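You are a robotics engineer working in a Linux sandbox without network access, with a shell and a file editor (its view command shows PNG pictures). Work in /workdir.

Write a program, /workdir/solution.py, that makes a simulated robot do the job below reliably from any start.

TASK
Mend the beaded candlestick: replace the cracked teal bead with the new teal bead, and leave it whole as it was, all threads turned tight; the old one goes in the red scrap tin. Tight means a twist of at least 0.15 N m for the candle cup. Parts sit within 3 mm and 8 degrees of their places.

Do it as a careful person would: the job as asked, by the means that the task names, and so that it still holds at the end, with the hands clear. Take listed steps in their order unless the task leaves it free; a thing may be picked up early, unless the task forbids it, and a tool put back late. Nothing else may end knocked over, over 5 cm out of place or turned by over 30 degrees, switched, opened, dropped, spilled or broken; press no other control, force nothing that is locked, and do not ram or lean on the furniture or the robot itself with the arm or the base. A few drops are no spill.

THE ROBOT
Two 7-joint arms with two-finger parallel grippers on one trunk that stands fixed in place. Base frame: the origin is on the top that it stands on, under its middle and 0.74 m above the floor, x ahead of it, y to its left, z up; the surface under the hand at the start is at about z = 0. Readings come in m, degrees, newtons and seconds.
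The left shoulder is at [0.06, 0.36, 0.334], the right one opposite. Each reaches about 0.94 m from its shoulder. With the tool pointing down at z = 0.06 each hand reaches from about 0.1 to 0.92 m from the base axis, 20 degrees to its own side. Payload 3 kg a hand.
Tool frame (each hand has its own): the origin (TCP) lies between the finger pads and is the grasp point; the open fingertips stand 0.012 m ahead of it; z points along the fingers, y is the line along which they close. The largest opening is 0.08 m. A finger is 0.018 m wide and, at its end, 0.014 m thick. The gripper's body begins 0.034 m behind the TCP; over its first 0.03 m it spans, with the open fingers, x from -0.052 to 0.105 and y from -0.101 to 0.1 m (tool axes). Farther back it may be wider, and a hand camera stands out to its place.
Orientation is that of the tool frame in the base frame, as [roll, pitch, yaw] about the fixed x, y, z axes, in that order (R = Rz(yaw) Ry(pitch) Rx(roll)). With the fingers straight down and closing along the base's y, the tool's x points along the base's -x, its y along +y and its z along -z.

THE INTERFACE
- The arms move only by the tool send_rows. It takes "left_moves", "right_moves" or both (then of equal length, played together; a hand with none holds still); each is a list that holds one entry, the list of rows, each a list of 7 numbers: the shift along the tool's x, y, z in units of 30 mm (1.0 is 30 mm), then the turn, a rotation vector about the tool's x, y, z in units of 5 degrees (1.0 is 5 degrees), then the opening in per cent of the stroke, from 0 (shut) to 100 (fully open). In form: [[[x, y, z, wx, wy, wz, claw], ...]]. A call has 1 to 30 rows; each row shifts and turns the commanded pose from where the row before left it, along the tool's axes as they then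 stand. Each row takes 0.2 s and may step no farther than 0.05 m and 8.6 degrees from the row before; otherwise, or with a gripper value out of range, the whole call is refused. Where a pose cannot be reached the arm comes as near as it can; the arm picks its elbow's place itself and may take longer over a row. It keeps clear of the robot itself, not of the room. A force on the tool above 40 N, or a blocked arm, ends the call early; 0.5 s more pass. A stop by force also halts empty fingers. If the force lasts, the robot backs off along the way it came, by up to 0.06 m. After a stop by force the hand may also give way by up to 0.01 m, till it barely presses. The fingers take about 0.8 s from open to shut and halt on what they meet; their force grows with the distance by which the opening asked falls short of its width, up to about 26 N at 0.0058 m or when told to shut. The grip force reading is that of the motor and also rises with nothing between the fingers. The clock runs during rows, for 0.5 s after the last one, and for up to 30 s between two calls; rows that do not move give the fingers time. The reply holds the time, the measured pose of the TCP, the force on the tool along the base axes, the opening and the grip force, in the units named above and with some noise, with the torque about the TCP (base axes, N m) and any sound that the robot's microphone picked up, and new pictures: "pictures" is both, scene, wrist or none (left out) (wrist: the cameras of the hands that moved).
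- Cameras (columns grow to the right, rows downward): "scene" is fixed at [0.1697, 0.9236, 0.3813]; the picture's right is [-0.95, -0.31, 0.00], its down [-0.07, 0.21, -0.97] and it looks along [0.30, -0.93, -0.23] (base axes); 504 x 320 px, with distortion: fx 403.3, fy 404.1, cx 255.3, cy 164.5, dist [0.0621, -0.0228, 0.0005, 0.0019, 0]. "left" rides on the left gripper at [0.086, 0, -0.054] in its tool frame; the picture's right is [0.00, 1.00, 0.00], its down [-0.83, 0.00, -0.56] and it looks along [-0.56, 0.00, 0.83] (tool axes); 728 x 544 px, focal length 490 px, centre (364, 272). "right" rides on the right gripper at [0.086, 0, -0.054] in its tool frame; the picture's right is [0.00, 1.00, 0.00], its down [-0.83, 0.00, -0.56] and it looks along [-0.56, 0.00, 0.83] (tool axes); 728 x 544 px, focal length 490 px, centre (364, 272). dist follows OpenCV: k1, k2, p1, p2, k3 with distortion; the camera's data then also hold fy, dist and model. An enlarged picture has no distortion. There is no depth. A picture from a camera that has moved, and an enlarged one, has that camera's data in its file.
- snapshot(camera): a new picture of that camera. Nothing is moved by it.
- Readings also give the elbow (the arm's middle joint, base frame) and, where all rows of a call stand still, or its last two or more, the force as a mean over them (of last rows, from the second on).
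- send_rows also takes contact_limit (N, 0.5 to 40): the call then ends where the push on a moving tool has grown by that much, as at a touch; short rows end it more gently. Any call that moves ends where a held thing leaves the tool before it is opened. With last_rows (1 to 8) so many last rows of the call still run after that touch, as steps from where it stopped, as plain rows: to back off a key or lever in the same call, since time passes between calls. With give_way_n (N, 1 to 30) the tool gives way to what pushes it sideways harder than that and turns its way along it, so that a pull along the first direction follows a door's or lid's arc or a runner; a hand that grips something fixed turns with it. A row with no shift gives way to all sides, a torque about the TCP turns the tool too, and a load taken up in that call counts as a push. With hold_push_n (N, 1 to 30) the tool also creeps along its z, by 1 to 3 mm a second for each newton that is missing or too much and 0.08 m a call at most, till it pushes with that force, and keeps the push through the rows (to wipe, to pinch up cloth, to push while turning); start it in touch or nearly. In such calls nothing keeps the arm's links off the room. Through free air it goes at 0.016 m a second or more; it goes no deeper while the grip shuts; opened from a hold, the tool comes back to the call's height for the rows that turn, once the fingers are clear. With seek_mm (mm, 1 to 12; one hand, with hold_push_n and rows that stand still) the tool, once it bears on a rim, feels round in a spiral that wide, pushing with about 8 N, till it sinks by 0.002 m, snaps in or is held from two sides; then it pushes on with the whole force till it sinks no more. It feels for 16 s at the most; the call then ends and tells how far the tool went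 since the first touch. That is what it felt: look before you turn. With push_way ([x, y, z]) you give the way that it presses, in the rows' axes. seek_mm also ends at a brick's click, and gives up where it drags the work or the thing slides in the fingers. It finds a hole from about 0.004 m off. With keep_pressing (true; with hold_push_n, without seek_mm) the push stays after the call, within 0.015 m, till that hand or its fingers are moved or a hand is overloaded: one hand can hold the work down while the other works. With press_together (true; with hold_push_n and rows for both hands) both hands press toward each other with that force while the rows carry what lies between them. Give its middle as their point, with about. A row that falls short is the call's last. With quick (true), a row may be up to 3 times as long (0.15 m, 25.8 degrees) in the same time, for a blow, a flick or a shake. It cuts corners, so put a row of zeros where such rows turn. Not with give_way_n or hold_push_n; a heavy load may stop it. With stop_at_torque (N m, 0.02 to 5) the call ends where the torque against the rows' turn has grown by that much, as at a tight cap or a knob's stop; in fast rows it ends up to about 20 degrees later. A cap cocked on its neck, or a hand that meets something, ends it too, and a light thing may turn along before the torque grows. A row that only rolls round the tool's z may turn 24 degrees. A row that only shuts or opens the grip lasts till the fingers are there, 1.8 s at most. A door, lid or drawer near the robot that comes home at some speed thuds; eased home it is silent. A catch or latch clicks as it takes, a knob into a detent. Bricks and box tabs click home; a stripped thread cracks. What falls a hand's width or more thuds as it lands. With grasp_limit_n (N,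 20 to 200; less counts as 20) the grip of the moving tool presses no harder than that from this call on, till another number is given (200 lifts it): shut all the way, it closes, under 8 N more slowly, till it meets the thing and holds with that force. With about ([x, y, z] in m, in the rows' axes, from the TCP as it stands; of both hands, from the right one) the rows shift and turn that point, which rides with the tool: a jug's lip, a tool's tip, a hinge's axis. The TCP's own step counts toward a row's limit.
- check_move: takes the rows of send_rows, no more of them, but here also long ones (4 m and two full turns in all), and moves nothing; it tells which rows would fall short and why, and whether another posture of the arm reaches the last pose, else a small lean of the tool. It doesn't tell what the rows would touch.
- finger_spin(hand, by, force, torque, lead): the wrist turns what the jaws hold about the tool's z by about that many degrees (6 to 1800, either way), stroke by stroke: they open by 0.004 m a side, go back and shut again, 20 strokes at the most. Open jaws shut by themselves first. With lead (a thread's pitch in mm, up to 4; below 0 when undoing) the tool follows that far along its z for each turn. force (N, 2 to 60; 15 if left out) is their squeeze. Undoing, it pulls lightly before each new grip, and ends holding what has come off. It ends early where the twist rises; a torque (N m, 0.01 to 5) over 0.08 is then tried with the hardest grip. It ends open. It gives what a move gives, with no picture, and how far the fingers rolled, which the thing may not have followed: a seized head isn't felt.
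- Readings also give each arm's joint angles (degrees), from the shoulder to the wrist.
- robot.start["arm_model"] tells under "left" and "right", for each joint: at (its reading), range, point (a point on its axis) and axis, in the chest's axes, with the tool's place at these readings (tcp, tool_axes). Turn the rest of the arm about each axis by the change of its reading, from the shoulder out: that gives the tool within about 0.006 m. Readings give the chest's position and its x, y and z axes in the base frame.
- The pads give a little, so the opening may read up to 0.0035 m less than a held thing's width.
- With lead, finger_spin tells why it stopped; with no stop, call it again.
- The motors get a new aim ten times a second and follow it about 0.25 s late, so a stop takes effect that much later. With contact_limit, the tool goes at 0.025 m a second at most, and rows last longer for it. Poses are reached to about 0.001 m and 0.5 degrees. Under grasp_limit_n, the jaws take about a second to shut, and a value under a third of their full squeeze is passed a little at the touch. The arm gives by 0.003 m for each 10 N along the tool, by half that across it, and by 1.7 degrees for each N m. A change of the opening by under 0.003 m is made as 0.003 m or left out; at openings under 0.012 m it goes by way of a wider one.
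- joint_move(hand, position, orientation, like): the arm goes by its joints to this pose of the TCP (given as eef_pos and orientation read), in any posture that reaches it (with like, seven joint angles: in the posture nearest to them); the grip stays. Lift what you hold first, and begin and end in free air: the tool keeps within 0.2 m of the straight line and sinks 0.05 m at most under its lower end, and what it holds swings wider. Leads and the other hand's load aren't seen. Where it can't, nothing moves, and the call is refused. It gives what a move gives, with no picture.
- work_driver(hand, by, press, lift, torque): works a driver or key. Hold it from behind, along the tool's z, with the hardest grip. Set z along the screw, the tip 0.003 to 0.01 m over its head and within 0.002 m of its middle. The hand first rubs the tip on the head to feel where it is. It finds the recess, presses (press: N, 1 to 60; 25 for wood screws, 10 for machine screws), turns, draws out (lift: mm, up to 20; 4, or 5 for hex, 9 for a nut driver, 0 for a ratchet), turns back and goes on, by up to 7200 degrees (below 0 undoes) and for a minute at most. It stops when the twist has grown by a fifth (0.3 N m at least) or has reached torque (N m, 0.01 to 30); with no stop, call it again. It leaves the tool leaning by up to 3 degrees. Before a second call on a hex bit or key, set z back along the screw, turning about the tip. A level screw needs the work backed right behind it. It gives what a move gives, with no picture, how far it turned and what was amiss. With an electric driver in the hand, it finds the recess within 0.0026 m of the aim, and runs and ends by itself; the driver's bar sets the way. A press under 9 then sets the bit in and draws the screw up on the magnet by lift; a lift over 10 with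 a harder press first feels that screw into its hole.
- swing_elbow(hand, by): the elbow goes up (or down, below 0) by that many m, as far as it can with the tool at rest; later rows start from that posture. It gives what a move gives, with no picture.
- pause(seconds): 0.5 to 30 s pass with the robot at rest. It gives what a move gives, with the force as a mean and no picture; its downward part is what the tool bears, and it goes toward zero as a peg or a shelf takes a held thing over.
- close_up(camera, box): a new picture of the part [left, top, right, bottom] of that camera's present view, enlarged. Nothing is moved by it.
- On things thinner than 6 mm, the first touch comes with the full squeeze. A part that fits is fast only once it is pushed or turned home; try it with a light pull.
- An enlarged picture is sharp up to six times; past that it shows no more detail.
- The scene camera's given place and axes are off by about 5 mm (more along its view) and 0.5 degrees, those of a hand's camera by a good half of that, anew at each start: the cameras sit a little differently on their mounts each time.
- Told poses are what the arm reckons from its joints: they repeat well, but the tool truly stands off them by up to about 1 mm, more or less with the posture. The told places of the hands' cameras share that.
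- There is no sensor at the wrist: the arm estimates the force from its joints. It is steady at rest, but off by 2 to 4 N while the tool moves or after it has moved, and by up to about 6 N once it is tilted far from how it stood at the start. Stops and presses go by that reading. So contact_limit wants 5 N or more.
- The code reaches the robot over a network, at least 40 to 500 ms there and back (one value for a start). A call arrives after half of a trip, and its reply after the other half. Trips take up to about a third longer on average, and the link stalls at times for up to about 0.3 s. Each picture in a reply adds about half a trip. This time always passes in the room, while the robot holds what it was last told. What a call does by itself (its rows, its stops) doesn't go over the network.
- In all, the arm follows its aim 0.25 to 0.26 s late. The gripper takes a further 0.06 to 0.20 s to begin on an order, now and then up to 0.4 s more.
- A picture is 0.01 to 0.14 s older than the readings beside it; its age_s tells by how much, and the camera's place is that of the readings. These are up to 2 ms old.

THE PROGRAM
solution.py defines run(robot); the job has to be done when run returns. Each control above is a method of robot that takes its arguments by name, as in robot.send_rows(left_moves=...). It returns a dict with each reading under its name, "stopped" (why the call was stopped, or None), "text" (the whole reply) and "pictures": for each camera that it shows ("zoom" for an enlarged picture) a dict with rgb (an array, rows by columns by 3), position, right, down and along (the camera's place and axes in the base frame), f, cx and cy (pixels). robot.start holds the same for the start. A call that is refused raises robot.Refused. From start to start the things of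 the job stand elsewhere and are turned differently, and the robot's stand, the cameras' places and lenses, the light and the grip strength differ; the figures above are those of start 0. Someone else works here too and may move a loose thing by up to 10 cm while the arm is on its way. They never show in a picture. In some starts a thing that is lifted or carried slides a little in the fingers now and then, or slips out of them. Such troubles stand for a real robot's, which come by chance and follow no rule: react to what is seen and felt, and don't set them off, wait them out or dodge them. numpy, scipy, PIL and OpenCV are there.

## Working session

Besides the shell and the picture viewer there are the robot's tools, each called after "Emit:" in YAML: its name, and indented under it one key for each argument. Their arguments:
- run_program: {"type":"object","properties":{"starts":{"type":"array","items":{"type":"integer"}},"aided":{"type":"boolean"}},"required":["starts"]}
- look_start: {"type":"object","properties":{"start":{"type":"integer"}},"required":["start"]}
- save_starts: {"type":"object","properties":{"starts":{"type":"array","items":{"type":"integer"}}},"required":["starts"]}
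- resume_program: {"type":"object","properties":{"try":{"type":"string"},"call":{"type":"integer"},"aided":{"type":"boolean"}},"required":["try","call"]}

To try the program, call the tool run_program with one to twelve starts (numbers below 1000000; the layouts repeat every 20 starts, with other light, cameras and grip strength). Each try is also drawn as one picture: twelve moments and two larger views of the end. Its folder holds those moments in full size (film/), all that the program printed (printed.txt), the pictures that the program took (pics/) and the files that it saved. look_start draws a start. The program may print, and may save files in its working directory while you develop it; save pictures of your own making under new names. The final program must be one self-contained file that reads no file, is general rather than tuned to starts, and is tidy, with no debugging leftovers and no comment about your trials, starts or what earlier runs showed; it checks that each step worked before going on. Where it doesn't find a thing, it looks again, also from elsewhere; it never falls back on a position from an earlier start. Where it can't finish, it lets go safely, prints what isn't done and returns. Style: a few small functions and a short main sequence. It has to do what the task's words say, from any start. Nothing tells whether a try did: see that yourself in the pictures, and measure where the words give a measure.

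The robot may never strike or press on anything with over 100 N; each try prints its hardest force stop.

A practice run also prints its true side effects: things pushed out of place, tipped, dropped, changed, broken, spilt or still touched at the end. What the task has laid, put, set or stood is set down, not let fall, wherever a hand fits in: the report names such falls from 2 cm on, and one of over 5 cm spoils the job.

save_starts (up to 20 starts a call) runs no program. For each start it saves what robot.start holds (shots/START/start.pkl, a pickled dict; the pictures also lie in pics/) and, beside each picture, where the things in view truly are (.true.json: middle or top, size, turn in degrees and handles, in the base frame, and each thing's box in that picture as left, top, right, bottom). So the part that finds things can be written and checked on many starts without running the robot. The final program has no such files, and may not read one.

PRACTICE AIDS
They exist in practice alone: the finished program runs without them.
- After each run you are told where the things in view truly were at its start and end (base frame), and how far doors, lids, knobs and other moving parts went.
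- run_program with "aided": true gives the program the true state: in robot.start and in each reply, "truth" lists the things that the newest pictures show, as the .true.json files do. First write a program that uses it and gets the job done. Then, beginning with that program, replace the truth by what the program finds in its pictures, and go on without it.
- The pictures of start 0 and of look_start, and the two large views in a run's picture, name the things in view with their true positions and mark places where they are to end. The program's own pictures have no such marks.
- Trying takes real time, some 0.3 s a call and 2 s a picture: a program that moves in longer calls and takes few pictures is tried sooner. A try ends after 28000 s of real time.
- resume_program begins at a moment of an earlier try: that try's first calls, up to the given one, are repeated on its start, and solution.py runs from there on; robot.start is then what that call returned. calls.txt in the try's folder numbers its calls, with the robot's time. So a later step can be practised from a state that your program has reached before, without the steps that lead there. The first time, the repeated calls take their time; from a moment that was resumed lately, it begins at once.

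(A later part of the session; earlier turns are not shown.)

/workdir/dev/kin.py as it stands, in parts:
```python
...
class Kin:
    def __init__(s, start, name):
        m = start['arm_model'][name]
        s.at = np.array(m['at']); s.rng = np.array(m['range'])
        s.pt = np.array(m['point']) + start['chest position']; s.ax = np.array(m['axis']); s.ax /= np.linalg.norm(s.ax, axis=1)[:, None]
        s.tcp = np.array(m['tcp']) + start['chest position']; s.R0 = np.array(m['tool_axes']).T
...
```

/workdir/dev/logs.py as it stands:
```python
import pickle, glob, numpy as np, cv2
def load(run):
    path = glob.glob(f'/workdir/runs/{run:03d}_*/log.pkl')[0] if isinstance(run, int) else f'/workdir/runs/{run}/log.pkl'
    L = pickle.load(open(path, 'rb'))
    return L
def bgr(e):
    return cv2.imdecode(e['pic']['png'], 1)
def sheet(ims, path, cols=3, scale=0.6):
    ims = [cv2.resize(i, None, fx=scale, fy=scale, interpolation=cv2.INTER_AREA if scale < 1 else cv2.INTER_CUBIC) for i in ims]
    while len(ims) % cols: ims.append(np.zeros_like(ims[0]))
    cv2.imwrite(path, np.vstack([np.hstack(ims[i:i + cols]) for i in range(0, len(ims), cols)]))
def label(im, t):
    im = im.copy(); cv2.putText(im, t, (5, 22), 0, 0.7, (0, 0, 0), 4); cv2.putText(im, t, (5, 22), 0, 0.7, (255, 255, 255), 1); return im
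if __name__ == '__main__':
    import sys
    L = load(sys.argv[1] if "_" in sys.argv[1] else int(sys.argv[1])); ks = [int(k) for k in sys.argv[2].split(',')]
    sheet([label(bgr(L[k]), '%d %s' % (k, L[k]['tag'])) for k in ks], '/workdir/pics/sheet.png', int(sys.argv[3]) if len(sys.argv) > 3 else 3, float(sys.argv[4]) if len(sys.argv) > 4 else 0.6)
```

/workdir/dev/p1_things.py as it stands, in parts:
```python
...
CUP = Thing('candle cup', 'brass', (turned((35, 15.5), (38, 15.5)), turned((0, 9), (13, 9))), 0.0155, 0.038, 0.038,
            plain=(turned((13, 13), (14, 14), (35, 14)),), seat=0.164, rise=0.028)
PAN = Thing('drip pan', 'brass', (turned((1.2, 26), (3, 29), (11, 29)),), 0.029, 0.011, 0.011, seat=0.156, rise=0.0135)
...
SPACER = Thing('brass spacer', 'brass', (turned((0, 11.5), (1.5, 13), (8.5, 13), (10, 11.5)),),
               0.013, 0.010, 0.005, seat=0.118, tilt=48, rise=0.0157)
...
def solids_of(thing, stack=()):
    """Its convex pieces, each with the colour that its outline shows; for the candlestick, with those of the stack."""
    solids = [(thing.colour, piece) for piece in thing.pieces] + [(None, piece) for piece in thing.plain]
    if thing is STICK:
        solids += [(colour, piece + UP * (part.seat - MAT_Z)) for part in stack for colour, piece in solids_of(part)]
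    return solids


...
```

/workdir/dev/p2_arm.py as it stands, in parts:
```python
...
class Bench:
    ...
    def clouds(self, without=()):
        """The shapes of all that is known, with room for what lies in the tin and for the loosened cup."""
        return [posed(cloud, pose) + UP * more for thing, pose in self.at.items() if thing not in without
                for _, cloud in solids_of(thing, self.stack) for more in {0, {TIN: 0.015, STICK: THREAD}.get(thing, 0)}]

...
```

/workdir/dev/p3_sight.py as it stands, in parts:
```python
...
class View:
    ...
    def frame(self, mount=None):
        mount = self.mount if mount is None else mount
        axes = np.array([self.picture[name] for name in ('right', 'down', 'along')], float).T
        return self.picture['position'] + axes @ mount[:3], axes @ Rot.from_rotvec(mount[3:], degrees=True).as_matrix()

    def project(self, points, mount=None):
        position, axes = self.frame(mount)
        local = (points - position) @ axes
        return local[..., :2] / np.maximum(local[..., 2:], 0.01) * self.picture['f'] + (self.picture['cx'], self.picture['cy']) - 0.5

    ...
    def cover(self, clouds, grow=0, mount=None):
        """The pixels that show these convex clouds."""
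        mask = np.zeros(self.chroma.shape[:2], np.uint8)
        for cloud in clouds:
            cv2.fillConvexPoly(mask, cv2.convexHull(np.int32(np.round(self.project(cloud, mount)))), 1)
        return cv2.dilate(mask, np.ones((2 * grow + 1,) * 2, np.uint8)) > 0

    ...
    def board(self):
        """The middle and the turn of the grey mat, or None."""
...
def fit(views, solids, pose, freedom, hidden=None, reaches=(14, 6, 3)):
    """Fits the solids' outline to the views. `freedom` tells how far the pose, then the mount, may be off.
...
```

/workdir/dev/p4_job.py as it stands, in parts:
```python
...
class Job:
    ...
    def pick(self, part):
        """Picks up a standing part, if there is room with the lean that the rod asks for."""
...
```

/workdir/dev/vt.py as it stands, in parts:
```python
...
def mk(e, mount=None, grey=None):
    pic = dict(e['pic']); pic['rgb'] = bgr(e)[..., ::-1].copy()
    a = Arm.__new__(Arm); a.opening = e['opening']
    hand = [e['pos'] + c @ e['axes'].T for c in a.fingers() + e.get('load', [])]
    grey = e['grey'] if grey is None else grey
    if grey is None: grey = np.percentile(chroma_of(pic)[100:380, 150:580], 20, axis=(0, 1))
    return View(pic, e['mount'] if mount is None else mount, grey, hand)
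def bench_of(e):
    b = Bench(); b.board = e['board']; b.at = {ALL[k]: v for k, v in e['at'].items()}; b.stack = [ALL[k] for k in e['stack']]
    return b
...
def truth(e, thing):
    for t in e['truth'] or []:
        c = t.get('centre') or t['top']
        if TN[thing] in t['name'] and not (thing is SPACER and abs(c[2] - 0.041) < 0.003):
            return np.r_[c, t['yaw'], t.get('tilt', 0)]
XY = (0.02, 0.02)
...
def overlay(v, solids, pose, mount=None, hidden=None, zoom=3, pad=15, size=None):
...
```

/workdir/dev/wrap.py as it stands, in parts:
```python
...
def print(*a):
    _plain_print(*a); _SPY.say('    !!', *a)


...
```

```bash
cd /workdir/runs; for s in 8 9 10 14 15; do echo "== $s"; grep -B2 -A2 'slipped' 026_start$s/debug.txt | grep -v "# \|!!\|^--" | sed -e 's/ q\[[0-9 -]*\]//;s/ F\[[^]]*\] Tz[-0-9.]*//' | cut -c1-200; done
```

```text
== 8
102 t=198 park.set_down.come_over.hover drip pan r[330.3 187.0 245.4] h259/0 op57.2/21  ~ pan 331,185,237 t0 y-136
103 t=200 park.set_down.come_over.hover drip pan r[301.8 -1.1 244.7] h250/-1 op50.8/0 heard: thud / STOP5 the held thing left the tool (meas) ~ pan 329,12,22 t0 y160 | scrap 338,36,16 tNone y-140 | sc
104 t=201 take_stock.let_go drip pan r[301.7 -0.9 244.8] h250/-0 op69.8/0  ~ 
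105 t=204 take_stock.survey  r[340.0 89.3 529.2] h180/27 op69.8/0  ~ 
== 9
170 t=347 thread.take.pick.grasp new bead r[319.4 267.6 33.6] h37/-0 op46.2/22  ~ new 320,267,30 t0 y-86
171 t=349 thread.take.pick new bead r[319.4 267.8 73.5] h37/-0 op39.2/0 STOP6 the held thing left the tool (meas) ~ new 319,268,30 t0 y-86
172 t=350 take_stock.let_go new bead r[319.3 267.7 73.3] h37/-0 op60.0/0  ~ 
173 t=352 take_stock.survey  r[319.5 267.5 245.0] h37/-0 op60.0/0  ~ 
== 10
 80 t=160 park.set_down.come_over.hover candle cup r[354.4 243.2 244.8] h259/0 op28.9/24  ~ cup 354,243,236 t0 y-98
 81 t=161 park.set_down.come_over.hover candle cup r[252.5 196.1 244.8] h236/-0 op19.8/0 heard: thud / STOP5 the held thing left the tool (meas) ~ cup 265,178,27 t93 y54
 82 t=162 take_stock.let_go candle cup r[252.6 196.3 244.6] h236/0 op42.9/0  ~ cup 256,170,27 t90 y32
 83 t=165 take_stock.survey  r[340.0 89.4 530.8] h180/27 op42.9/0  ~ 
== 14
193 t=360 thread.come_over.hover brass spacer r[250.0 127.2 204.7] h248/48 op17.3/0 heard: thud / STOP7 the held thing left the tool (meas) ~ spacer 242,129,25 t88 y-126
194 t=361 take_stock.let_go brass spacer r[250.0 126.8 204.6] h248/48 op38.2/0  ~ spacer 242,129,25 t90 y-129
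195 t=363 take_stock.survey  r[249.9 127.1 244.7] h248/48 op38.2/0  ~ 
== 15
 80 t=159 park.set_down.come_over.hover candle cup r[332.8 136.4 245.6] h256/-0 op19.9/0 STOP4 the held thing left the tool (meas) ~ pan 332,137,162 t0 y-120 | cup 398,103,59 t88 y-112
 81 t=160 take_stock.let_go candle cup r[332.8 136.4 245.5] h256/-0 op42.9/0 heard: thud ~ cup 392,107,27 t90 y-109
 82 t=164 take_stock.survey  r[340.5 89.8 530.4] h180/27 op42.9/0  ~ 
112 t=212 park.take.take_off.grasp orange bead r[332.5 137.7 145.3] h256/-0 op32.4/23  ~ orange 332,136,142 t0 y-120
113 t=214 park.take.take_off orange bead r[332.3 137.3 204.8] h256/-0 op25.1/0 STOP9 the held thing left the tool (meas) ~ orange 333,137,142 t0 y-113
114 t=215 take_stock.let_go orange bead r[332.4 137.3 204.9] h256/-0 op46.1/0  ~ 
115 t=217 take_stock.survey  r[332.0 137.1 245.1] h256/-0 op46.1/0  ~ 
```

```bash
cd /workdir/runs; sed -e 's/ q\[[0-9 -]*\]//' 026_start17/debug.txt | cut -c1-190 | grep -v "find \(scrap\|new\)" | head -75
```

```text
  1 t=2 prepare  l[299.8 660.2 520.5] h180/0 F[-3 -0 2] Tz0.03 op80.0/0  ~ foot 323,127,93 t0 y-100 | new 231,221,30 t0 y-88 | spacer 323,127,123 t0 y-100 | orange 323,127,142 t0 y-100 | pan
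  2 t=5 prepare  l[299.9 660.7 520.3] h180/-0 F[-2 -1 1] Tz0.07 op80.0/0  ~ 
  3 t=7 prepare.survey  r[339.6 90.1 529.5] h180/27 F[2 -0 0] Tz-0.08 op80.0/0  ~ 
  4 SHOT 0 prepare.survey  ~ 
  5 t=10 prepare.survey  r[339.7 -100.1 529.9] h180/27 F[1 0 0] Tz0.00 op80.0/0  ~ 
  6 SHOT 1 prepare.survey  ~ 
  7 t=13 prepare.survey  r[300.6 219.5 479.9] h180/27 F[2 -0 1] Tz0.00 op80.0/0  ~ 
  8 SHOT 2 prepare.survey  ~ 
    # find candlestick True [321.9 125.8   0. ] q[0.7]
  9 t=16 prepare.calibrate.hover  r[321.8 126.2 246.0] h172/0 F[0 2 1] Tz-0.04 op80.0/0  ~ 
 10 SHOT 3 prepare.calibrate.hover  ~ 
 11 t=23 prepare.calibrate.hover  r[322.0 126.0 245.3] h32/-0 F[1 2 -0] Tz0.03 op80.0/0  ~ 
 12 t=24 prepare.calibrate.hover  r[321.9 126.0 245.4] h31/0 F[1 2 -0] Tz0.04 op80.0/0  ~ 
 13 SHOT 4 prepare.calibrate.hover  ~ 
 14 t=29 prepare.calibrate.hover  r[321.6 127.5 245.1] h272/0 F[1 0 1] Tz0.05 op80.0/0  ~ 
 15 SHOT 5 prepare.calibrate.hover  ~ 
    # calibrate [ 0.8 -6.1  8.2] [-0.07 -0.06 -0.03] q[0.84, 0.92, 0.88, 0.88]
 16 t=34 prepare.survey  r[338.8 90.4 530.3] h180/27 F[1 1 -0] Tz-0.03 op80.0/0  ~ 
 17 SHOT 6 prepare.survey  ~ 
    # find candlestick True [315.8 127.3   0. ] q[0.68, 0.69, 0.16, 0.23, 0.7]
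 18 t=38 prepare.cup_lift.come_over.hover  r[317.2 126.8 245.6] h272/0 F[1 1 2] Tz-0.08 op80.0/0  ~ 
 19 SHOT 7 prepare.cup_lift.come_over.hover  ~ 
    # find candlestick True [321.7 127.7   0. ] q[0.76]
    !! Looking again: something has been moved.
 20 t=42 prepare.take_stock.survey  r[339.3 90.3 530.0] h180/27 F[1 1 -0] Tz-0.08 op80.0/0  ~ 
 21 SHOT 8 prepare.take_stock.survey  ~ 
    # find candlestick True [316.  127.3   0. ] q[0.66, 0.65, 0.15, 0.23, 0.65]
 22 t=47 prepare.cup_lift.come_over.hover  r[316.5 126.7 244.6] h272/-0 F[0 2 1] Tz0.07 op80.0/0  ~ 
 23 SHOT 9 prepare.cup_lift.come_over.hover  ~ 
    # find candlestick True [321.8 127.7   0. ] q[0.76]
    !! Looking again: something has been moved.
 24 t=51 prepare.take_stock.survey  r[339.6 90.7 530.1] h180/27 F[2 -0 0] Tz-0.24 op80.0/0  ~ 
 25 SHOT 10 prepare.take_stock.survey  ~ 
    # find candlestick True [315.9 127.4   0. ] q[0.76]
 26 t=55 prepare.cup_lift.come_over.hover  r[316.5 127.5 244.8] h272/0 F[2 2 1] Tz-0.01 op80.0/0  ~ 
 27 SHOT 11 prepare.cup_lift.come_over.hover  ~ 
    # find candlestick True [321.8 127.8   0. ] q[0.78]
    !! Looking again: something has been moved.
 28 t=59 prepare.take_stock.survey  r[338.9 90.1 529.8] h180/27 F[1 0 1] Tz-0.07 op80.0/0  ~ 
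 29 SHOT 12 prepare.take_stock.survey  ~ 
    # find candlestick True [315.7 127.5   0. ] q[0.7, 0.69, 0.16, 0.23, 0.71]
 30 t=64 prepare.cup_lift.come_over.hover  r[317.3 127.7 245.3] h272/-0 F[2 2 0] Tz-0.05 op80.0/0  ~ 
 31 SHOT 13 prepare.cup_lift.come_over.hover  ~ 
    # find candlestick True [321.8 127.7   0. ] q[0.76]
    # lift_of candle cup None q[0.03, 0.02, 0.02]
    !! Looking again: the cup does not show on the rod.
 32 t=68 prepare.take_stock.survey  r[338.7 90.1 530.1] h180/27 F[0 0 1] Tz-0.11 op80.0/0  ~ 
 33 SHOT 14 prepare.take_stock.survey  ~ 
    # find candlestick True [316.  127.2   0. ] q[0.67, 0.66, 0.23, 0.15, 0.68]
 34 t=72 prepare.take_stock.hover candle cup r[317.4 126.5 244.9] h242/-0 F[0 2 2] Tz0.03 op80.0/0  ~ 
 35 SHOT 15 prepare.take_stock.hover candle cup ~ 
    # find candlestick True [321.6 127.5   0. ] q[0.78]
    # lift_of candle cup None q[0.03, 0.03, 0.0]
 36 t=76 prepare.take_stock.survey candle cup r[338.5 90.2 529.5] h180/27 F[2 -0 1] Tz-0.07 op80.0/0  ~ 
 37 SHOT 16 prepare.take_stock.survey candle cup ~ 
    # find candle cup False None q[0.45, 0.43, 0.29, 0.44]
 38 t=78 prepare.take_stock.survey candle cup r[339.4 -99.7 529.7] h180/27 F[1 1 -0] Tz0.01 op80.0/0  ~ 
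 39 SHOT 17 prepare.take_stock.survey candle cup ~ 
    # find candle cup False None q[0.47, 0.43, 0.3, 0.31]
 40 t=82 prepare.take_stock.survey candle cup r[301.7 220.1 480.5] h180/27 F[1 1 1] Tz-0.02 op80.0/0  ~ 
 41 SHOT 18 prepare.take_stock.survey candle cup ~ 
    # find candle cup False None q[0.28, 0.25, 0.24, 0.38]
 42 t=84 prepare.take_stock.survey candle cup r[481.6 36.8 501.3] h180/27 F[2 2 1] Tz0.06 op80.0/0 the right wrist leant on something, up to 105 N / hardest press of base, trunk or arm so fa
 43 SHOT 19 prepare.take_stock.survey candle cup ~ 
    # find candle cup True [458. -70.  12.] q[0.42, 0.56, 0.31, 0.32]
 44 t=88 prepare.cup_lift.come_over.hover  r[324.5 125.7 241.7] h272/0 F[1 1 0] Tz0.07 op80.0/0 the right wrist leant on something, up to 9 N / hardest press of base, trunk or arm so far: 57
 45 SHOT 20 prepare.cup_lift.come_over.hover  ~ 
    # find candlestick True [321.8 127.6   0. ] q[0.79]
    # lift_of candle cup None q[0.04, 0.03, 0.03]
Traceback (most recent call last):
  File "solution.py", line 963, in run
    (globals().get('_experiment') or _plain_run)(_SPY)
    ~~~~~~~~~~~~~~~~~~~~~~~~~~~~~~~~~~~~~~~~~~~~^^^^^^
  File "solution.py", line 855, in run
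    job.prepare()
```

```bash
cd /workdir/dev; cat layouts.py | head -20; python3 layouts.py | cut -c1-170; cat > t17.py <<'EOF'
from vt import *
L = load('026_start17'); ims = []
for k in (0, 2):
    v = mk(L[k]); print(L[k]['grey'], v.board(), L[k + 1]['board'])
    g = np.uint8((np.linalg.norm(v.chroma, axis=2) < 0.13) & v.clear) * 255
    ims.append(np.hstack([bgr(L[k]), np.dstack([g] * 3)]))
cv2.imwrite('/workdir/pics/sheet.png', cv2.resize(np.vstack(ims), None, fx=0.7, fy=0.7, interpolation=cv2.INTER_AREA))
EOF
python3 t17.py; grep "leant" ../runs/026_*/debug.txt | cut -c1-330
```

```text
import json, numpy as np
BOARD = {}
def layout(i):
    T = {}
    for c in ['scene', 'left', 'right']:
        for t in json.load(open(f'/workdir/shots/{i}/pics/000_{c}.true.json'))['things']:
            T[t['name']] = t
    tin = T.get('red scrap tin') or T.get('scrap tin') or dict(top=[0.35, -0.05], yaw=-91)
    bead = T['new teal bead']
    y = np.radians(bead['yaw'])
    # the board from the bead's place on it
    ex, ey = np.array([np.cos(y), np.sin(y)]), np.array([-np.sin(y), np.cos(y)])
    b = np.array(bead['centre'][:2]) + 0.170 * ex + 0.02 * ey
    return dict(stick=T['candlestick foot']['centre'][:2], tin=(tin.get('centre') or tin['top'])[:2], tin_yaw=tin['yaw'], bead=bead['centre'][:2], board=b, board_yaw=bead['yaw'], leaflet=T['candlestick leaflet']['centre'][0] - 0.105, true_board=T.get('repair board', {}).get('centre'))
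None None None
[0.00763216 0.04030304] [ 0.53645694  0.14621963  0.012       0.          0.         90.0258844 ] [ 0.53645694  0.14621963  0.012       0.          0.         90.0258844 ]
../runs/026_start14/debug.txt:206 t=381 take_stock.survey brass spacer r[430.2 85.8 495.2] h181/27 F[1 0 -1] Tz0.02 op38.2/0 q[18 22 34 68 9 110 53] the right wrist leant on something, up to 38 N / hardest press of base, trunk or arm so far: 37 N / stops so far: 1 / STOP7 the arm was blocked (hand on something outside) (meas) ~ 
../runs/026_start14/debug.txt:208 t=384 take_stock.survey brass spacer r[400.5 -299.8 529.6] h180/27 F[2 1 -1] Tz0.06 op38.2/0 q[-5 -18 10 106 6 119 5] the right wrist leant on something, up to 5 N / hardest press of base, trunk or arm so far: 37 N / stops so far: 1 ~ 
../runs/026_start17/debug.txt: 42 t=84 prepare.take_stock.survey candle cup r[481.6 36.8 501.3] h180/27 F[2 2 1] Tz0.06 op80.0/0 q[30 22 9 63 15 116 43] the right wrist leant on something, up to 105 N / hardest press of base, trunk or arm so far: 57 N / stops so far: 1, the hardest at 40 N / STOP8 the force on the tool passed it
../runs/026_start17/debug.txt: 44 t=88 prepare.cup_lift.come_over.hover  r[324.5 125.7 241.7] h272/0 F[1 1 0] Tz0.07 op80.0/0 q[39 8 23 124 -4 50 -27] the right wrist leant on something, up to 9 N / hardest press of base, trunk or arm so far: 57 N / stops so far: 1, the hardest at 40 N ~ 
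```

View /workdir/pics/sheet.png

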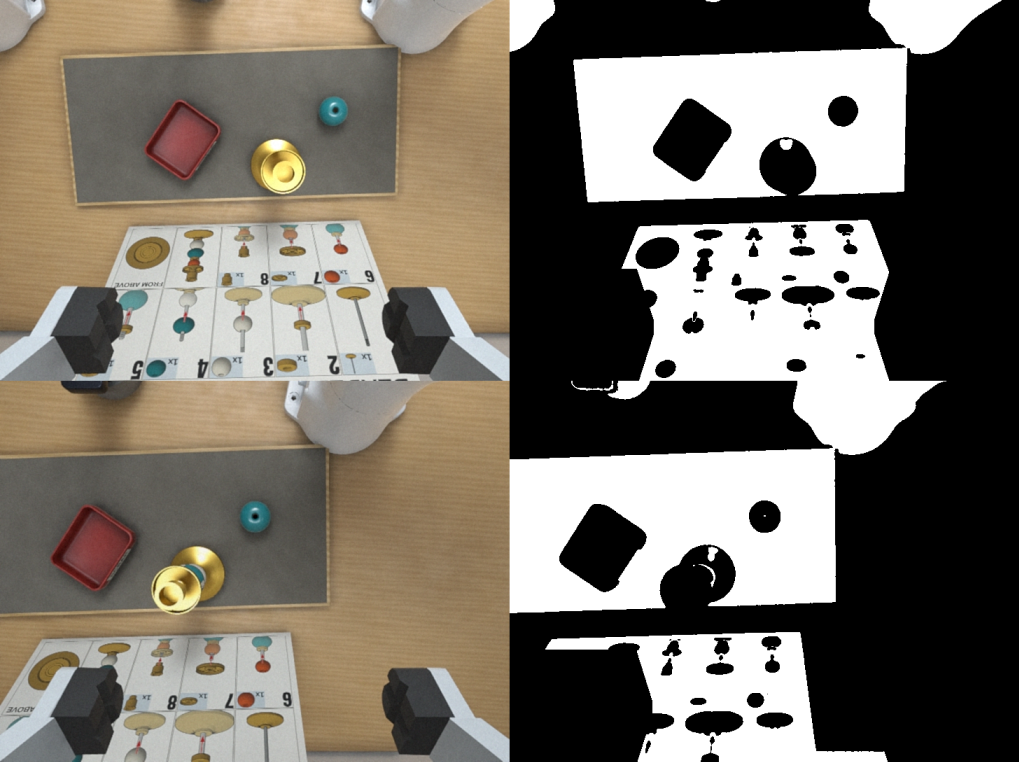

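```bash
cd /workdir/runs; cat > /workdir/dev/tw.py <<'EOF'
import re, sys
for run in sys.argv[1:]:
    foot = cup = 0; rows = []; out = []
    for l in open('/workdir/runs/%s/debug.txt' % run):
        m = re.search(r'foot \S+ t\S+ y(-?\d+)', l); foot = int(m[1]) if m else foot
        m = re.search(r'cup \S+ t\S+ y(-?\d+)', l); cup = int(m[1]) if m else cup
        m = re.search(r'r\[\S+ \S+ (\S+)\] h\S+ F\[(\S+) (\S+) (\S+)\] Tz(\S+) op(\S+)/(\d+)', l)
        if m: rows.append([float(x) for x in m.groups()])
        m = re.search(r'# stroke turn ([123]\d) twist (\S+)', l)
        if m:
            ld = [r for r in rows[-8:] if r[5] < 35]; fr = [r for r in rows[-4:] if r[5] > 35][0]
            out.append('%s(%d|f%d|%d,%d,%d>%d|dz%.1f)' % (m[2], (cup - foot) % 360, foot, ld[-1][1] - fr[1], ld[-1][2] - fr[2], ld[-2][3] - fr[3], ld[-1][3] - fr[3], ld[-1][0] - ld[-2][0])); g = ld[-1][6]
    print(run, 'grip', g, ' '.join(out[-int(12):]))
EOF
python3 /workdir/dev/tw.py 026_start{9,11,12,5,13,16,18}
```

```text
026_start9 grip 31.0 -0.01(1|f-87|-1,2,11>11|dz-0.2) 0.02(336|f-87|1,3,10>8|dz-0.2) 0.03(311|f-87|-1,-1,12>11|dz-0.1) 0.07(286|f-87|-3,-4,13>11|dz-0.1) 0.14(262|f-87|0,2,10>10|dz-0.3) 0.11(248|f-90|-1,0,12>8|dz-1.0) 0.13(236|f-102|1,1,11>9|dz-0.4) -0.09(229|f-102|-2,0,11>9|dz-1.3) 0.21(219|f-116|1,0,9>9|dz-0.5) 0.25(218|f-120|0,-3,12>10|dz-2.1) 0.29(217|f-141|2,-1,12>10|dz-0.9)
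026_start11 grip 37.0 0.00(346|f-69|0,-2,14>11|dz-0.2) 0.02(321|f-69|2,2,11>13|dz-0.1) 0.03(296|f-69|2,1,12>12|dz-0.1) 0.13(272|f-69|-1,-1,12>12|dz-0.1) 0.21(251|f-69|3,0,13>12|dz-0.2) 0.10(227|f-70|-2,-4,13>12|dz0.0) -0.01(222|f-72|2,2,14>10|dz-1.4) 0.15(221|f-94|0,-3,14>11|dz-0.6) -0.03(220|f-103|3,4,14>7|dz-1.6) 0.24(218|f-125|0,-1,14>11|dz-0.4) 0.26(217|f-146|0,-3,12>11|dz-0.6) 0.12(216|f-155|3,1,12>8|dz-0.8)
026_start12 grip 26.0 0.13(234|f-136|2,-1,15>9|dz-1.4) 0.03(234|f-139|2,2,16>6|dz-2.4) 0.13(232|f-153|2,-1,15>8|dz-2.0) 0.13(232|f-164|1,-3,11>10|dz-2.1) 0.07(232|f-170|2,1,15>8|dz-2.1) 0.27(230|f173|1,0,16>12|dz-1.7) 0.09(230|f167|0,-1,14>7|dz-2.2) 0.09(229|f162|4,2,14>8|dz-2.7) 0.16(228|f143|2,1,14>7|dz-1.4) 0.12(229|f137|3,-1,15>10|dz-2.2) 0.24(228|f122|-1,0,13>9|dz-1.8) 0.29(228|f110|0,-1,13>8|dz-2.0)
026_start5 grip 39.0 -0.16(262|f-88|-4,-3,15>11|dz-0.1) 0.12(238|f-88|-2,-1,13>14|dz-0.1) 0.12(213|f-88|2,2,14>12|dz-0.2) 0.04(188|f-88|0,-2,16>14|dz-0.1) -0.01(163|f-88|3,1,16>12|dz-0.1) 0.05(139|f-88|-2,-1,14>13|dz-0.1) 0.15(115|f-88|-2,-1,14>14|dz-0.2) 0.30(95|f-88|-1,-1,14>11|dz-0.6)
026_start13 grip 26.0 0.04(66|f-122|2,0,10>11|dz-0.1) 0.00(41|f-122|3,0,11>11|dz-0.2) 0.04(16|f-122|-2,2,11>11|dz-0.1) -0.01(351|f-122|2,1,10>8|dz-0.2) 0.03(328|f-122|-1,1,10>10|dz-0.3) 0.03(303|f-122|0,-2,17>11|dz-0.2) 0.12(278|f-122|-3,-2,12>11|dz-0.1) 0.17(254|f-122|-1,1,12>11|dz-0.2) 0.20(244|f-125|-2,-1,11>9|dz-1.1) 0.14(235|f-131|2,-2,9>8|dz-1.4)
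026_start16 grip 42.0 -0.03(351|f-105|3,2,12>11|dz-0.1) -0.01(327|f-106|3,1,13>11|dz0.0) 0.09(302|f-106|1,0,10>11|dz-0.1) 0.20(277|f-106|2,-1,10>12|dz-0.1) 0.13(253|f-106|-1,0,13>11|dz-0.1) 0.25(239|f-111|0,-1,11>9|dz0.0)
026_start18 grip 25.0 0.04(58|f-78|4,1,15>13|dz-0.2) 0.01(33|f-78|2,-1,14>14|dz0.0) 0.02(8|f-78|3,0,13>13|dz0.0) 0.01(343|f-78|3,0,12>13|dz-0.4) 0.02(321|f-78|1,2,15>10|dz-0.5) 0.24(296|f-78|0,-1,12>12|dz-0.1) 0.14(271|f-78|3,-2,14>14|dz0.0) 0.09(264|f-80|3,1,14>9|dz-2.2) 0.18(242|f-81|2,-1,14>11|dz-0.4) 0.23(240|f-86|1,-1,13>8|dz-2.2)
```

```bash
cd /workdir/dev; cat > t18.py <<'EOF'
from vt import *
import pickle
print([j['range'] for j in pickle.load(open('/workdir/shots/0/start.pkl','rb'))['arm_model']['right']['joints']] if 0 else str(pickle.load(open('/workdir/shots/0/start.pkl','rb'))['arm_model']['right'])[:900])
ims = []
for run, th, n in (('026_start10', CUP, 4), ('026_start15', CUP, 4), ('026_start14', SPACER, 2), ('026_start8', PAN, 2)):
    L = load(run); c = []
    for k, e in enumerate(L):
        t = truth(e, th)
        if t is None or not (t[4] > 20 or th is PAN and t[2] < 0.03): continue
        v = mk(e); p = v.project(t[:3]); d = np.linalg.norm(v.frame()[0] - t[:3])
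        if 30 < p[0] < 700 and 30 < p[1] < 400: c.append((d, k, v, p))
    c.sort(key=lambda x: x[0]); pick = []
    for x in c:
        if all(np.linalg.norm(x[2].frame()[0] - y[2].frame()[0]) > 0.05 for y in pick): pick.append(x)
    for d, k, v, p in pick[:n]:
        half = (0.07 if th is PAN else 0.04) * 490 / d; z = 100 / half
        M = np.float32([[z, 0, 100 - z * p[0]], [0, z, 100 - z * p[1]]])
        a = cv2.warpAffine(v.picture['rgb'][..., ::-1].copy(), M, (200, 200), flags=cv2.INTER_CUBIC)
        b = cv2.warpAffine(np.uint8(np.dstack([v.tint['brass']] * 3) * 400), M, (200, 200), flags=cv2.INTER_CUBIC)
        cv2.putText(a, '%s %d' % (run[-2:], k), (2, 14), 0, 0.5, (255, 255, 255))
        ims.append(np.vstack([a, b]))
while len(ims) % 6: ims.append(np.zeros_like(ims[0]))
cv2.imwrite('/workdir/pics/sheet.png', np.vstack([np.hstack(ims[i:i + 6]) for i in range(0, len(ims), 6)]))
EOF
python3 t18.py
```

```text
{'at': [32.27, 7.3, 4.88, 109.09, -0.7, 63.6, 37.35], 'range': [[-164.0, 164.0], [-99.0, 99.0], [-164.0, 164.0], [6.0, 174.0], [-164.0, 164.0], [-33.0, 179.0], [-209.0, 119.0]], 'point': [[0.06, -0.36, 0.0], [0.06, -0.36, 0.0], [0.094, -0.3386, 0.3135], [0.1592, -0.2891, 0.303], [0.4621, -0.0586, 0.2064], [0.4621, -0.0586, 0.2064], [0.5321, -0.0051, 0.0995]], 'axis': [[0.0, 0.0, 1.0], [-0.5339, 0.8456, 0.0], [0.1075, 0.0679, 0.9919], [-0.6033, 0.7974, 0.0108], [0.7116, 0.5444, -0.4441], [-0.6077, 0.7942, -0.0002], [0.0006, 0.0002, -1.0]], 'slides': [False, False, False, False, False, False, False], 'tcp': [0.5321, -0.005, -0.0005], 'tool_axes': [[-1.0, -0.0013, -0.0006], [-0.0013, 1.0, 0.0002], [0.0006, 0.0002, -1.0]]}
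```

View /workdir/pics/sheet.png

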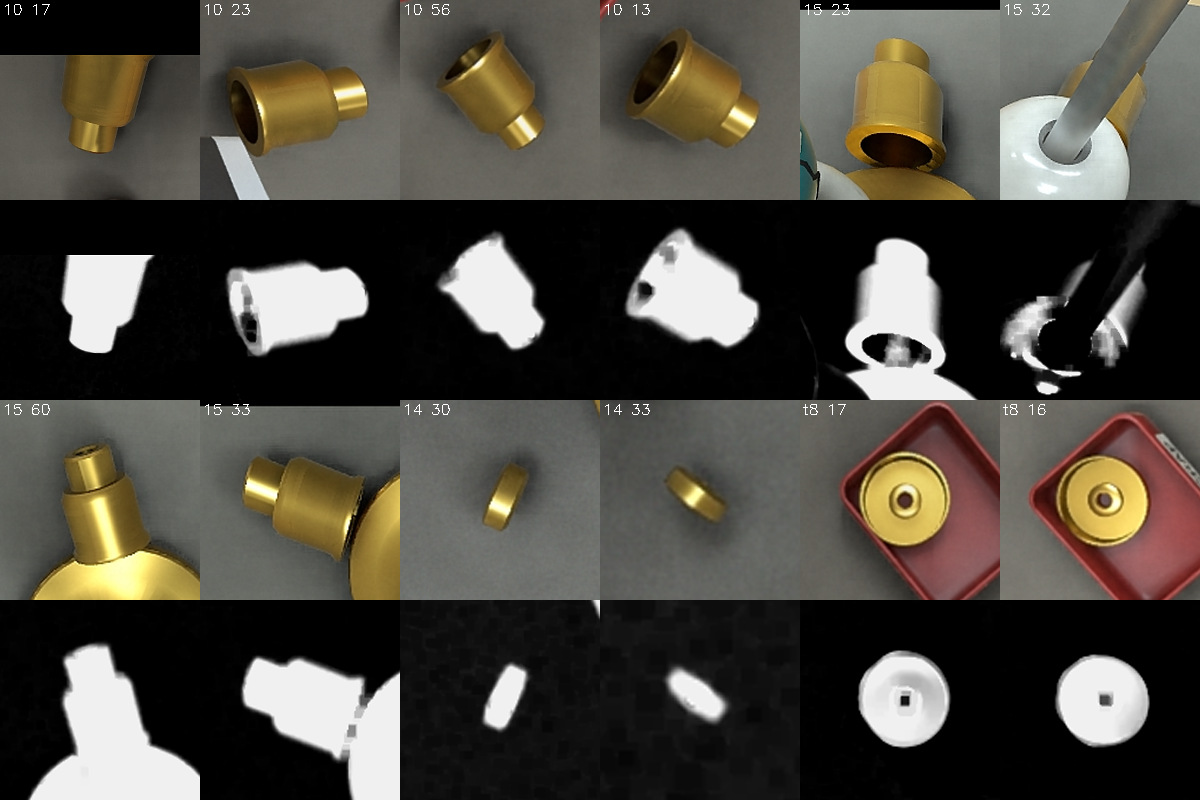

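```bash
cd /workdir/runs; for s in 9 12; do echo "== $s"; grep -B5 -A1 'pan is not where' 026_start$s/debug.txt | sed -e 's/ q\[[0-9 -]*\]//;s/ F\[[^]]*\] Tz[-0-9.]*//' | cut -c1-190; grep -o "^ *[0-9]* \|pan [0-9-]*,[0-9-]*,1[0-9] " 026_start$s/debug.txt | grep -B1 pan | grep -v "^--" | tr '\n' ' '; echo; done; grep -B2 -A2 "keeps its" 026_start13/debug.txt | cut -c1-170; grep -c "seek\|felt" 026_*/debug.txt | tr '\n' ' '; grep -h "rating -\|rating [0-4]\." 026_*/debug.txt | grep "tilt [45]" | cut -c1-90
```

```text
== 9
    # heading_for drip pan [303. -72.  12.] tilt 25: 260 rating 12.6
    # heading_for drip pan [303. -72.  12.] tilt -15: 170 rating 9.6
264 t=543 thread.take.pick.come_over.hover drip pan r[303.0 -71.1 246.3] h185/0 op77.6/0  ~ 
265 SHOT 44 thread.take.pick.come_over.hover drip pan ~ 
    # find drip pan False [302.6 -71.7  12. ] q[0.41, 0.39, 0.4, 0.3, 0.12]
    !! Looking again: the drip pan is not where it was.
266 t=546 take_stock.survey  r[340.8 91.0 529.1] h180/27 op77.6/0  ~ 
103  pan 301,-71,18  
== 12
    # find drip pan True [345.8 264.4  12. ] q[0.8]
245 t=452 thread.take.pick.descend drip pan r[345.7 264.5 245.5] h215/0 op77.5/0 head pan, tilt: [18.0, 63.3] ~ 
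246 t=454 thread.take.pick.descend drip pan r[345.1 265.1 85.3] h215/0 op77.5/0 head pan, tilt: [18.0, 63.3] ~ pan 294,312,18 t0 y-130
247 SHOT 40 thread.take.pick drip pan ~ pan 290,315,18 t0 y-130
    # find drip pan True [293.3 310.2  12. ] q[0.0, 0.88]
    !! Looking again: the drip pan is not where it was.
248 t=457 take_stock.survey  r[345.2 264.6 244.9] h215/0 op77.5/0 head pan, tilt: [18.0, 63.3] ~ pan 281,323,18 t0 y-130
103  pan 347,265,18  246  pan 294,312,18  247  pan 290,315,18  248  pan 281,323,18  259  pan 281,322,18  
213 t=424 thread.come_over.hover brass spacer r[241.1 80.6 245.0] h337/48 F[2 -2 -1] Tz-0.15 op24.7/26 q[-43 -6 125 132 -46 67 -48]  ~ spacer 244,79,234 t1 y-34
214 t=428 thread.come_over.hover brass spacer r[330.1 49.6 330.1] h239/-0 F[0 -1 -1] Tz-0.03 op24.7/26 q[-64 17 124 129 -16 62 10]  ~ spacer 333,55,320 t48 y-139
    !! The right arm keeps its posture.
215 t=430 thread.come_over.hover brass spacer r[360.3 127.7 244.6] h253/-0 F[0 -1 1] Tz0.06 op24.7/25 q[-67 -18 123 119 19 53 -28]  ~ spacer 362,133,235 t48 y-124
216 SHOT 33 thread.come_over.hover brass spacer ~ 
026_start10/debug.txt:0 026_start11/debug.txt:0 026_start12/debug.txt:0 026_start13/debug.txt:0 026_start14/debug.txt:0 026_start15/debug.txt:0 026_start16/debug.txt:0 026_start17/debug.txt:0 026_start18/debug.txt:0 026_start5/debug.txt:0 026_start8/debug.txt:0 026_start9/debug.txt:0     # heading_for new bead [274. 292.  12.] tilt 53: 297 rating -31.8
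    # heading_for new bead [274. 292.  12.] tilt 53: 207 rating -26.9
    # heading_for new bead [274. 292.  12.] tilt 53: 207 rating -26.8
    # heading_for new bead [274. 292.  12.] tilt 53: 207 rating -26.9
    # heading_for new bead [274. 292.  12.] tilt 53: 207 rating -24.6
    # heading_for new bead [274. 292.  12.] tilt 53: 207 rating -24.5
    # heading_for new bead [275. 292.  12.] tilt 53: 207 rating -24.6
    # heading_for new bead [274. 292.  12.] tilt 53: 207 rating -24.5
    # heading_for new bead [235. 256.  12.] tilt 53: 224 rating -11.4
    # heading_for new bead [235. 256.  12.] tilt 53: 224 rating -11.4
    # heading_for new bead [235. 256.  12.] tilt 53: 224 rating -11.4
    # heading_for new bead [235. 256.  12.] tilt 53: 224 rating -11.4
    # heading_for new bead [235. 256.  12.] tilt 53: 224 rating -11.4
    # heading_for new bead [316. 219.  12.] tilt 53: 291 rating 3.6
    # heading_for new bead [316. 219.  12.] tilt 53: 291 rating 3.6
    # heading_for new bead [316. 219.  12.] tilt 53: 291 rating 3.6
    # heading_for new bead [316. 219.  12.] tilt 53: 291 rating 3.6
    # heading_for new bead [316. 219.  12.] tilt 53: 291 rating 3.6
    # heading_for new bead [184. 173.  12.] tilt 53: 212 rating 3.8
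    # heading_for new bead [184. 173.  12.] tilt 53: 212 rating 3.8
    # heading_for new bead [184. 173.  12.] tilt 53: 212 rating 3.8
    # heading_for new bead [184. 173.  12.] tilt 53: 212 rating 3.8
    # heading_for new bead [184. 173.  12.] tilt 53: 212 rating 3.8
    # heading_for new bead [319. 263.  12.] tilt 53: 187 rating -3.5
    # heading_for new bead [319. 263.  12.] tilt 53: 187 rating -3.5
    # heading_for new bead [319. 263.  12.] tilt 53: 187 rating -3.6
    # heading_for new bead [319. 263.  12.] tilt 53: 187 rating -3.6
    # heading_for new bead [319. 263.  12.] tilt 53: 172 rating -3.1
    # heading_for new bead [329. 263.  12.] tilt 53: 157 rating -10.1
    # heading_for new bead [329. 263.  12.] tilt 53: 157 rating -4.8
    # heading_for new bead [329. 263.  12.] tilt 53: 157 rating -4.7
    # heading_for new bead [329. 263.  12.] tilt 53: 157 rating -4.7
    # heading_for new bead [329. 263.  12.] tilt 53: 157 rating -2.6
    # heading_for new bead [338. 281.  12.] tilt 53: 307 rating -14.5
    # heading_for new bead [338. 281.  12.] tilt 53: 307 rating -14.5
    # heading_for new bead [322. 267.  12.] tilt 53: 187 rating -5.9
    # heading_for new bead [322. 267.  12.] tilt 53: 187 rating -5.9
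    # heading_for new bead [322. 267.  12.] tilt 53: 187 rating -5.9
    # heading_for new bead [322. 267.  12.] tilt 53: 187 rating -5.9
    # heading_for new bead [322. 267.  12.] tilt 53: 187 rating -5.9
    # heading_for new bead [322. 268.  12.] tilt 53: 187 rating -6.2
```

```bash
cd /workdir/dev; cat > t19.py <<'EOF'
from vt import *
L = load('026_start9'); ims = []
for k in (44, 46):
    e = L[k]; v = mk(e); t = truth(e, PAN); b = bench_of(e)
    hidden = v.cover(b.clouds([PAN]), grow=2)
    p, _, q = fit([v], solids_of(PAN), np.r_[t[:2], 0.012, 0, 0, 0], XY, hidden); print(e['tag'], q, p)
    ims.append(overlay(v, solids_of(PAN), p, hidden=hidden, size=300, pad=40))
    vv = mk(e); vv.picture['rgb'] = np.uint8(np.dstack([v.tint['brass']] * 3) * 400)
    ims.append(overlay(vv, solids_of(PAN), p, hidden=hidden, size=300, pad=40))
cv2.imwrite('/workdir/pics/sheet.png', np.hstack(ims))
EOF
python3 t19.py
```

```text
thread.take.pick.come_over.hover drip pan 0.4111111111111111 [ 0.30021878 -0.07225582  0.012       0.          0.          0.        ]
thread.take.pick.come_over.hover drip pan 0.6333333333333333 [ 0.30113436 -0.0709444   0.012       0.          0.          0.        ]
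```

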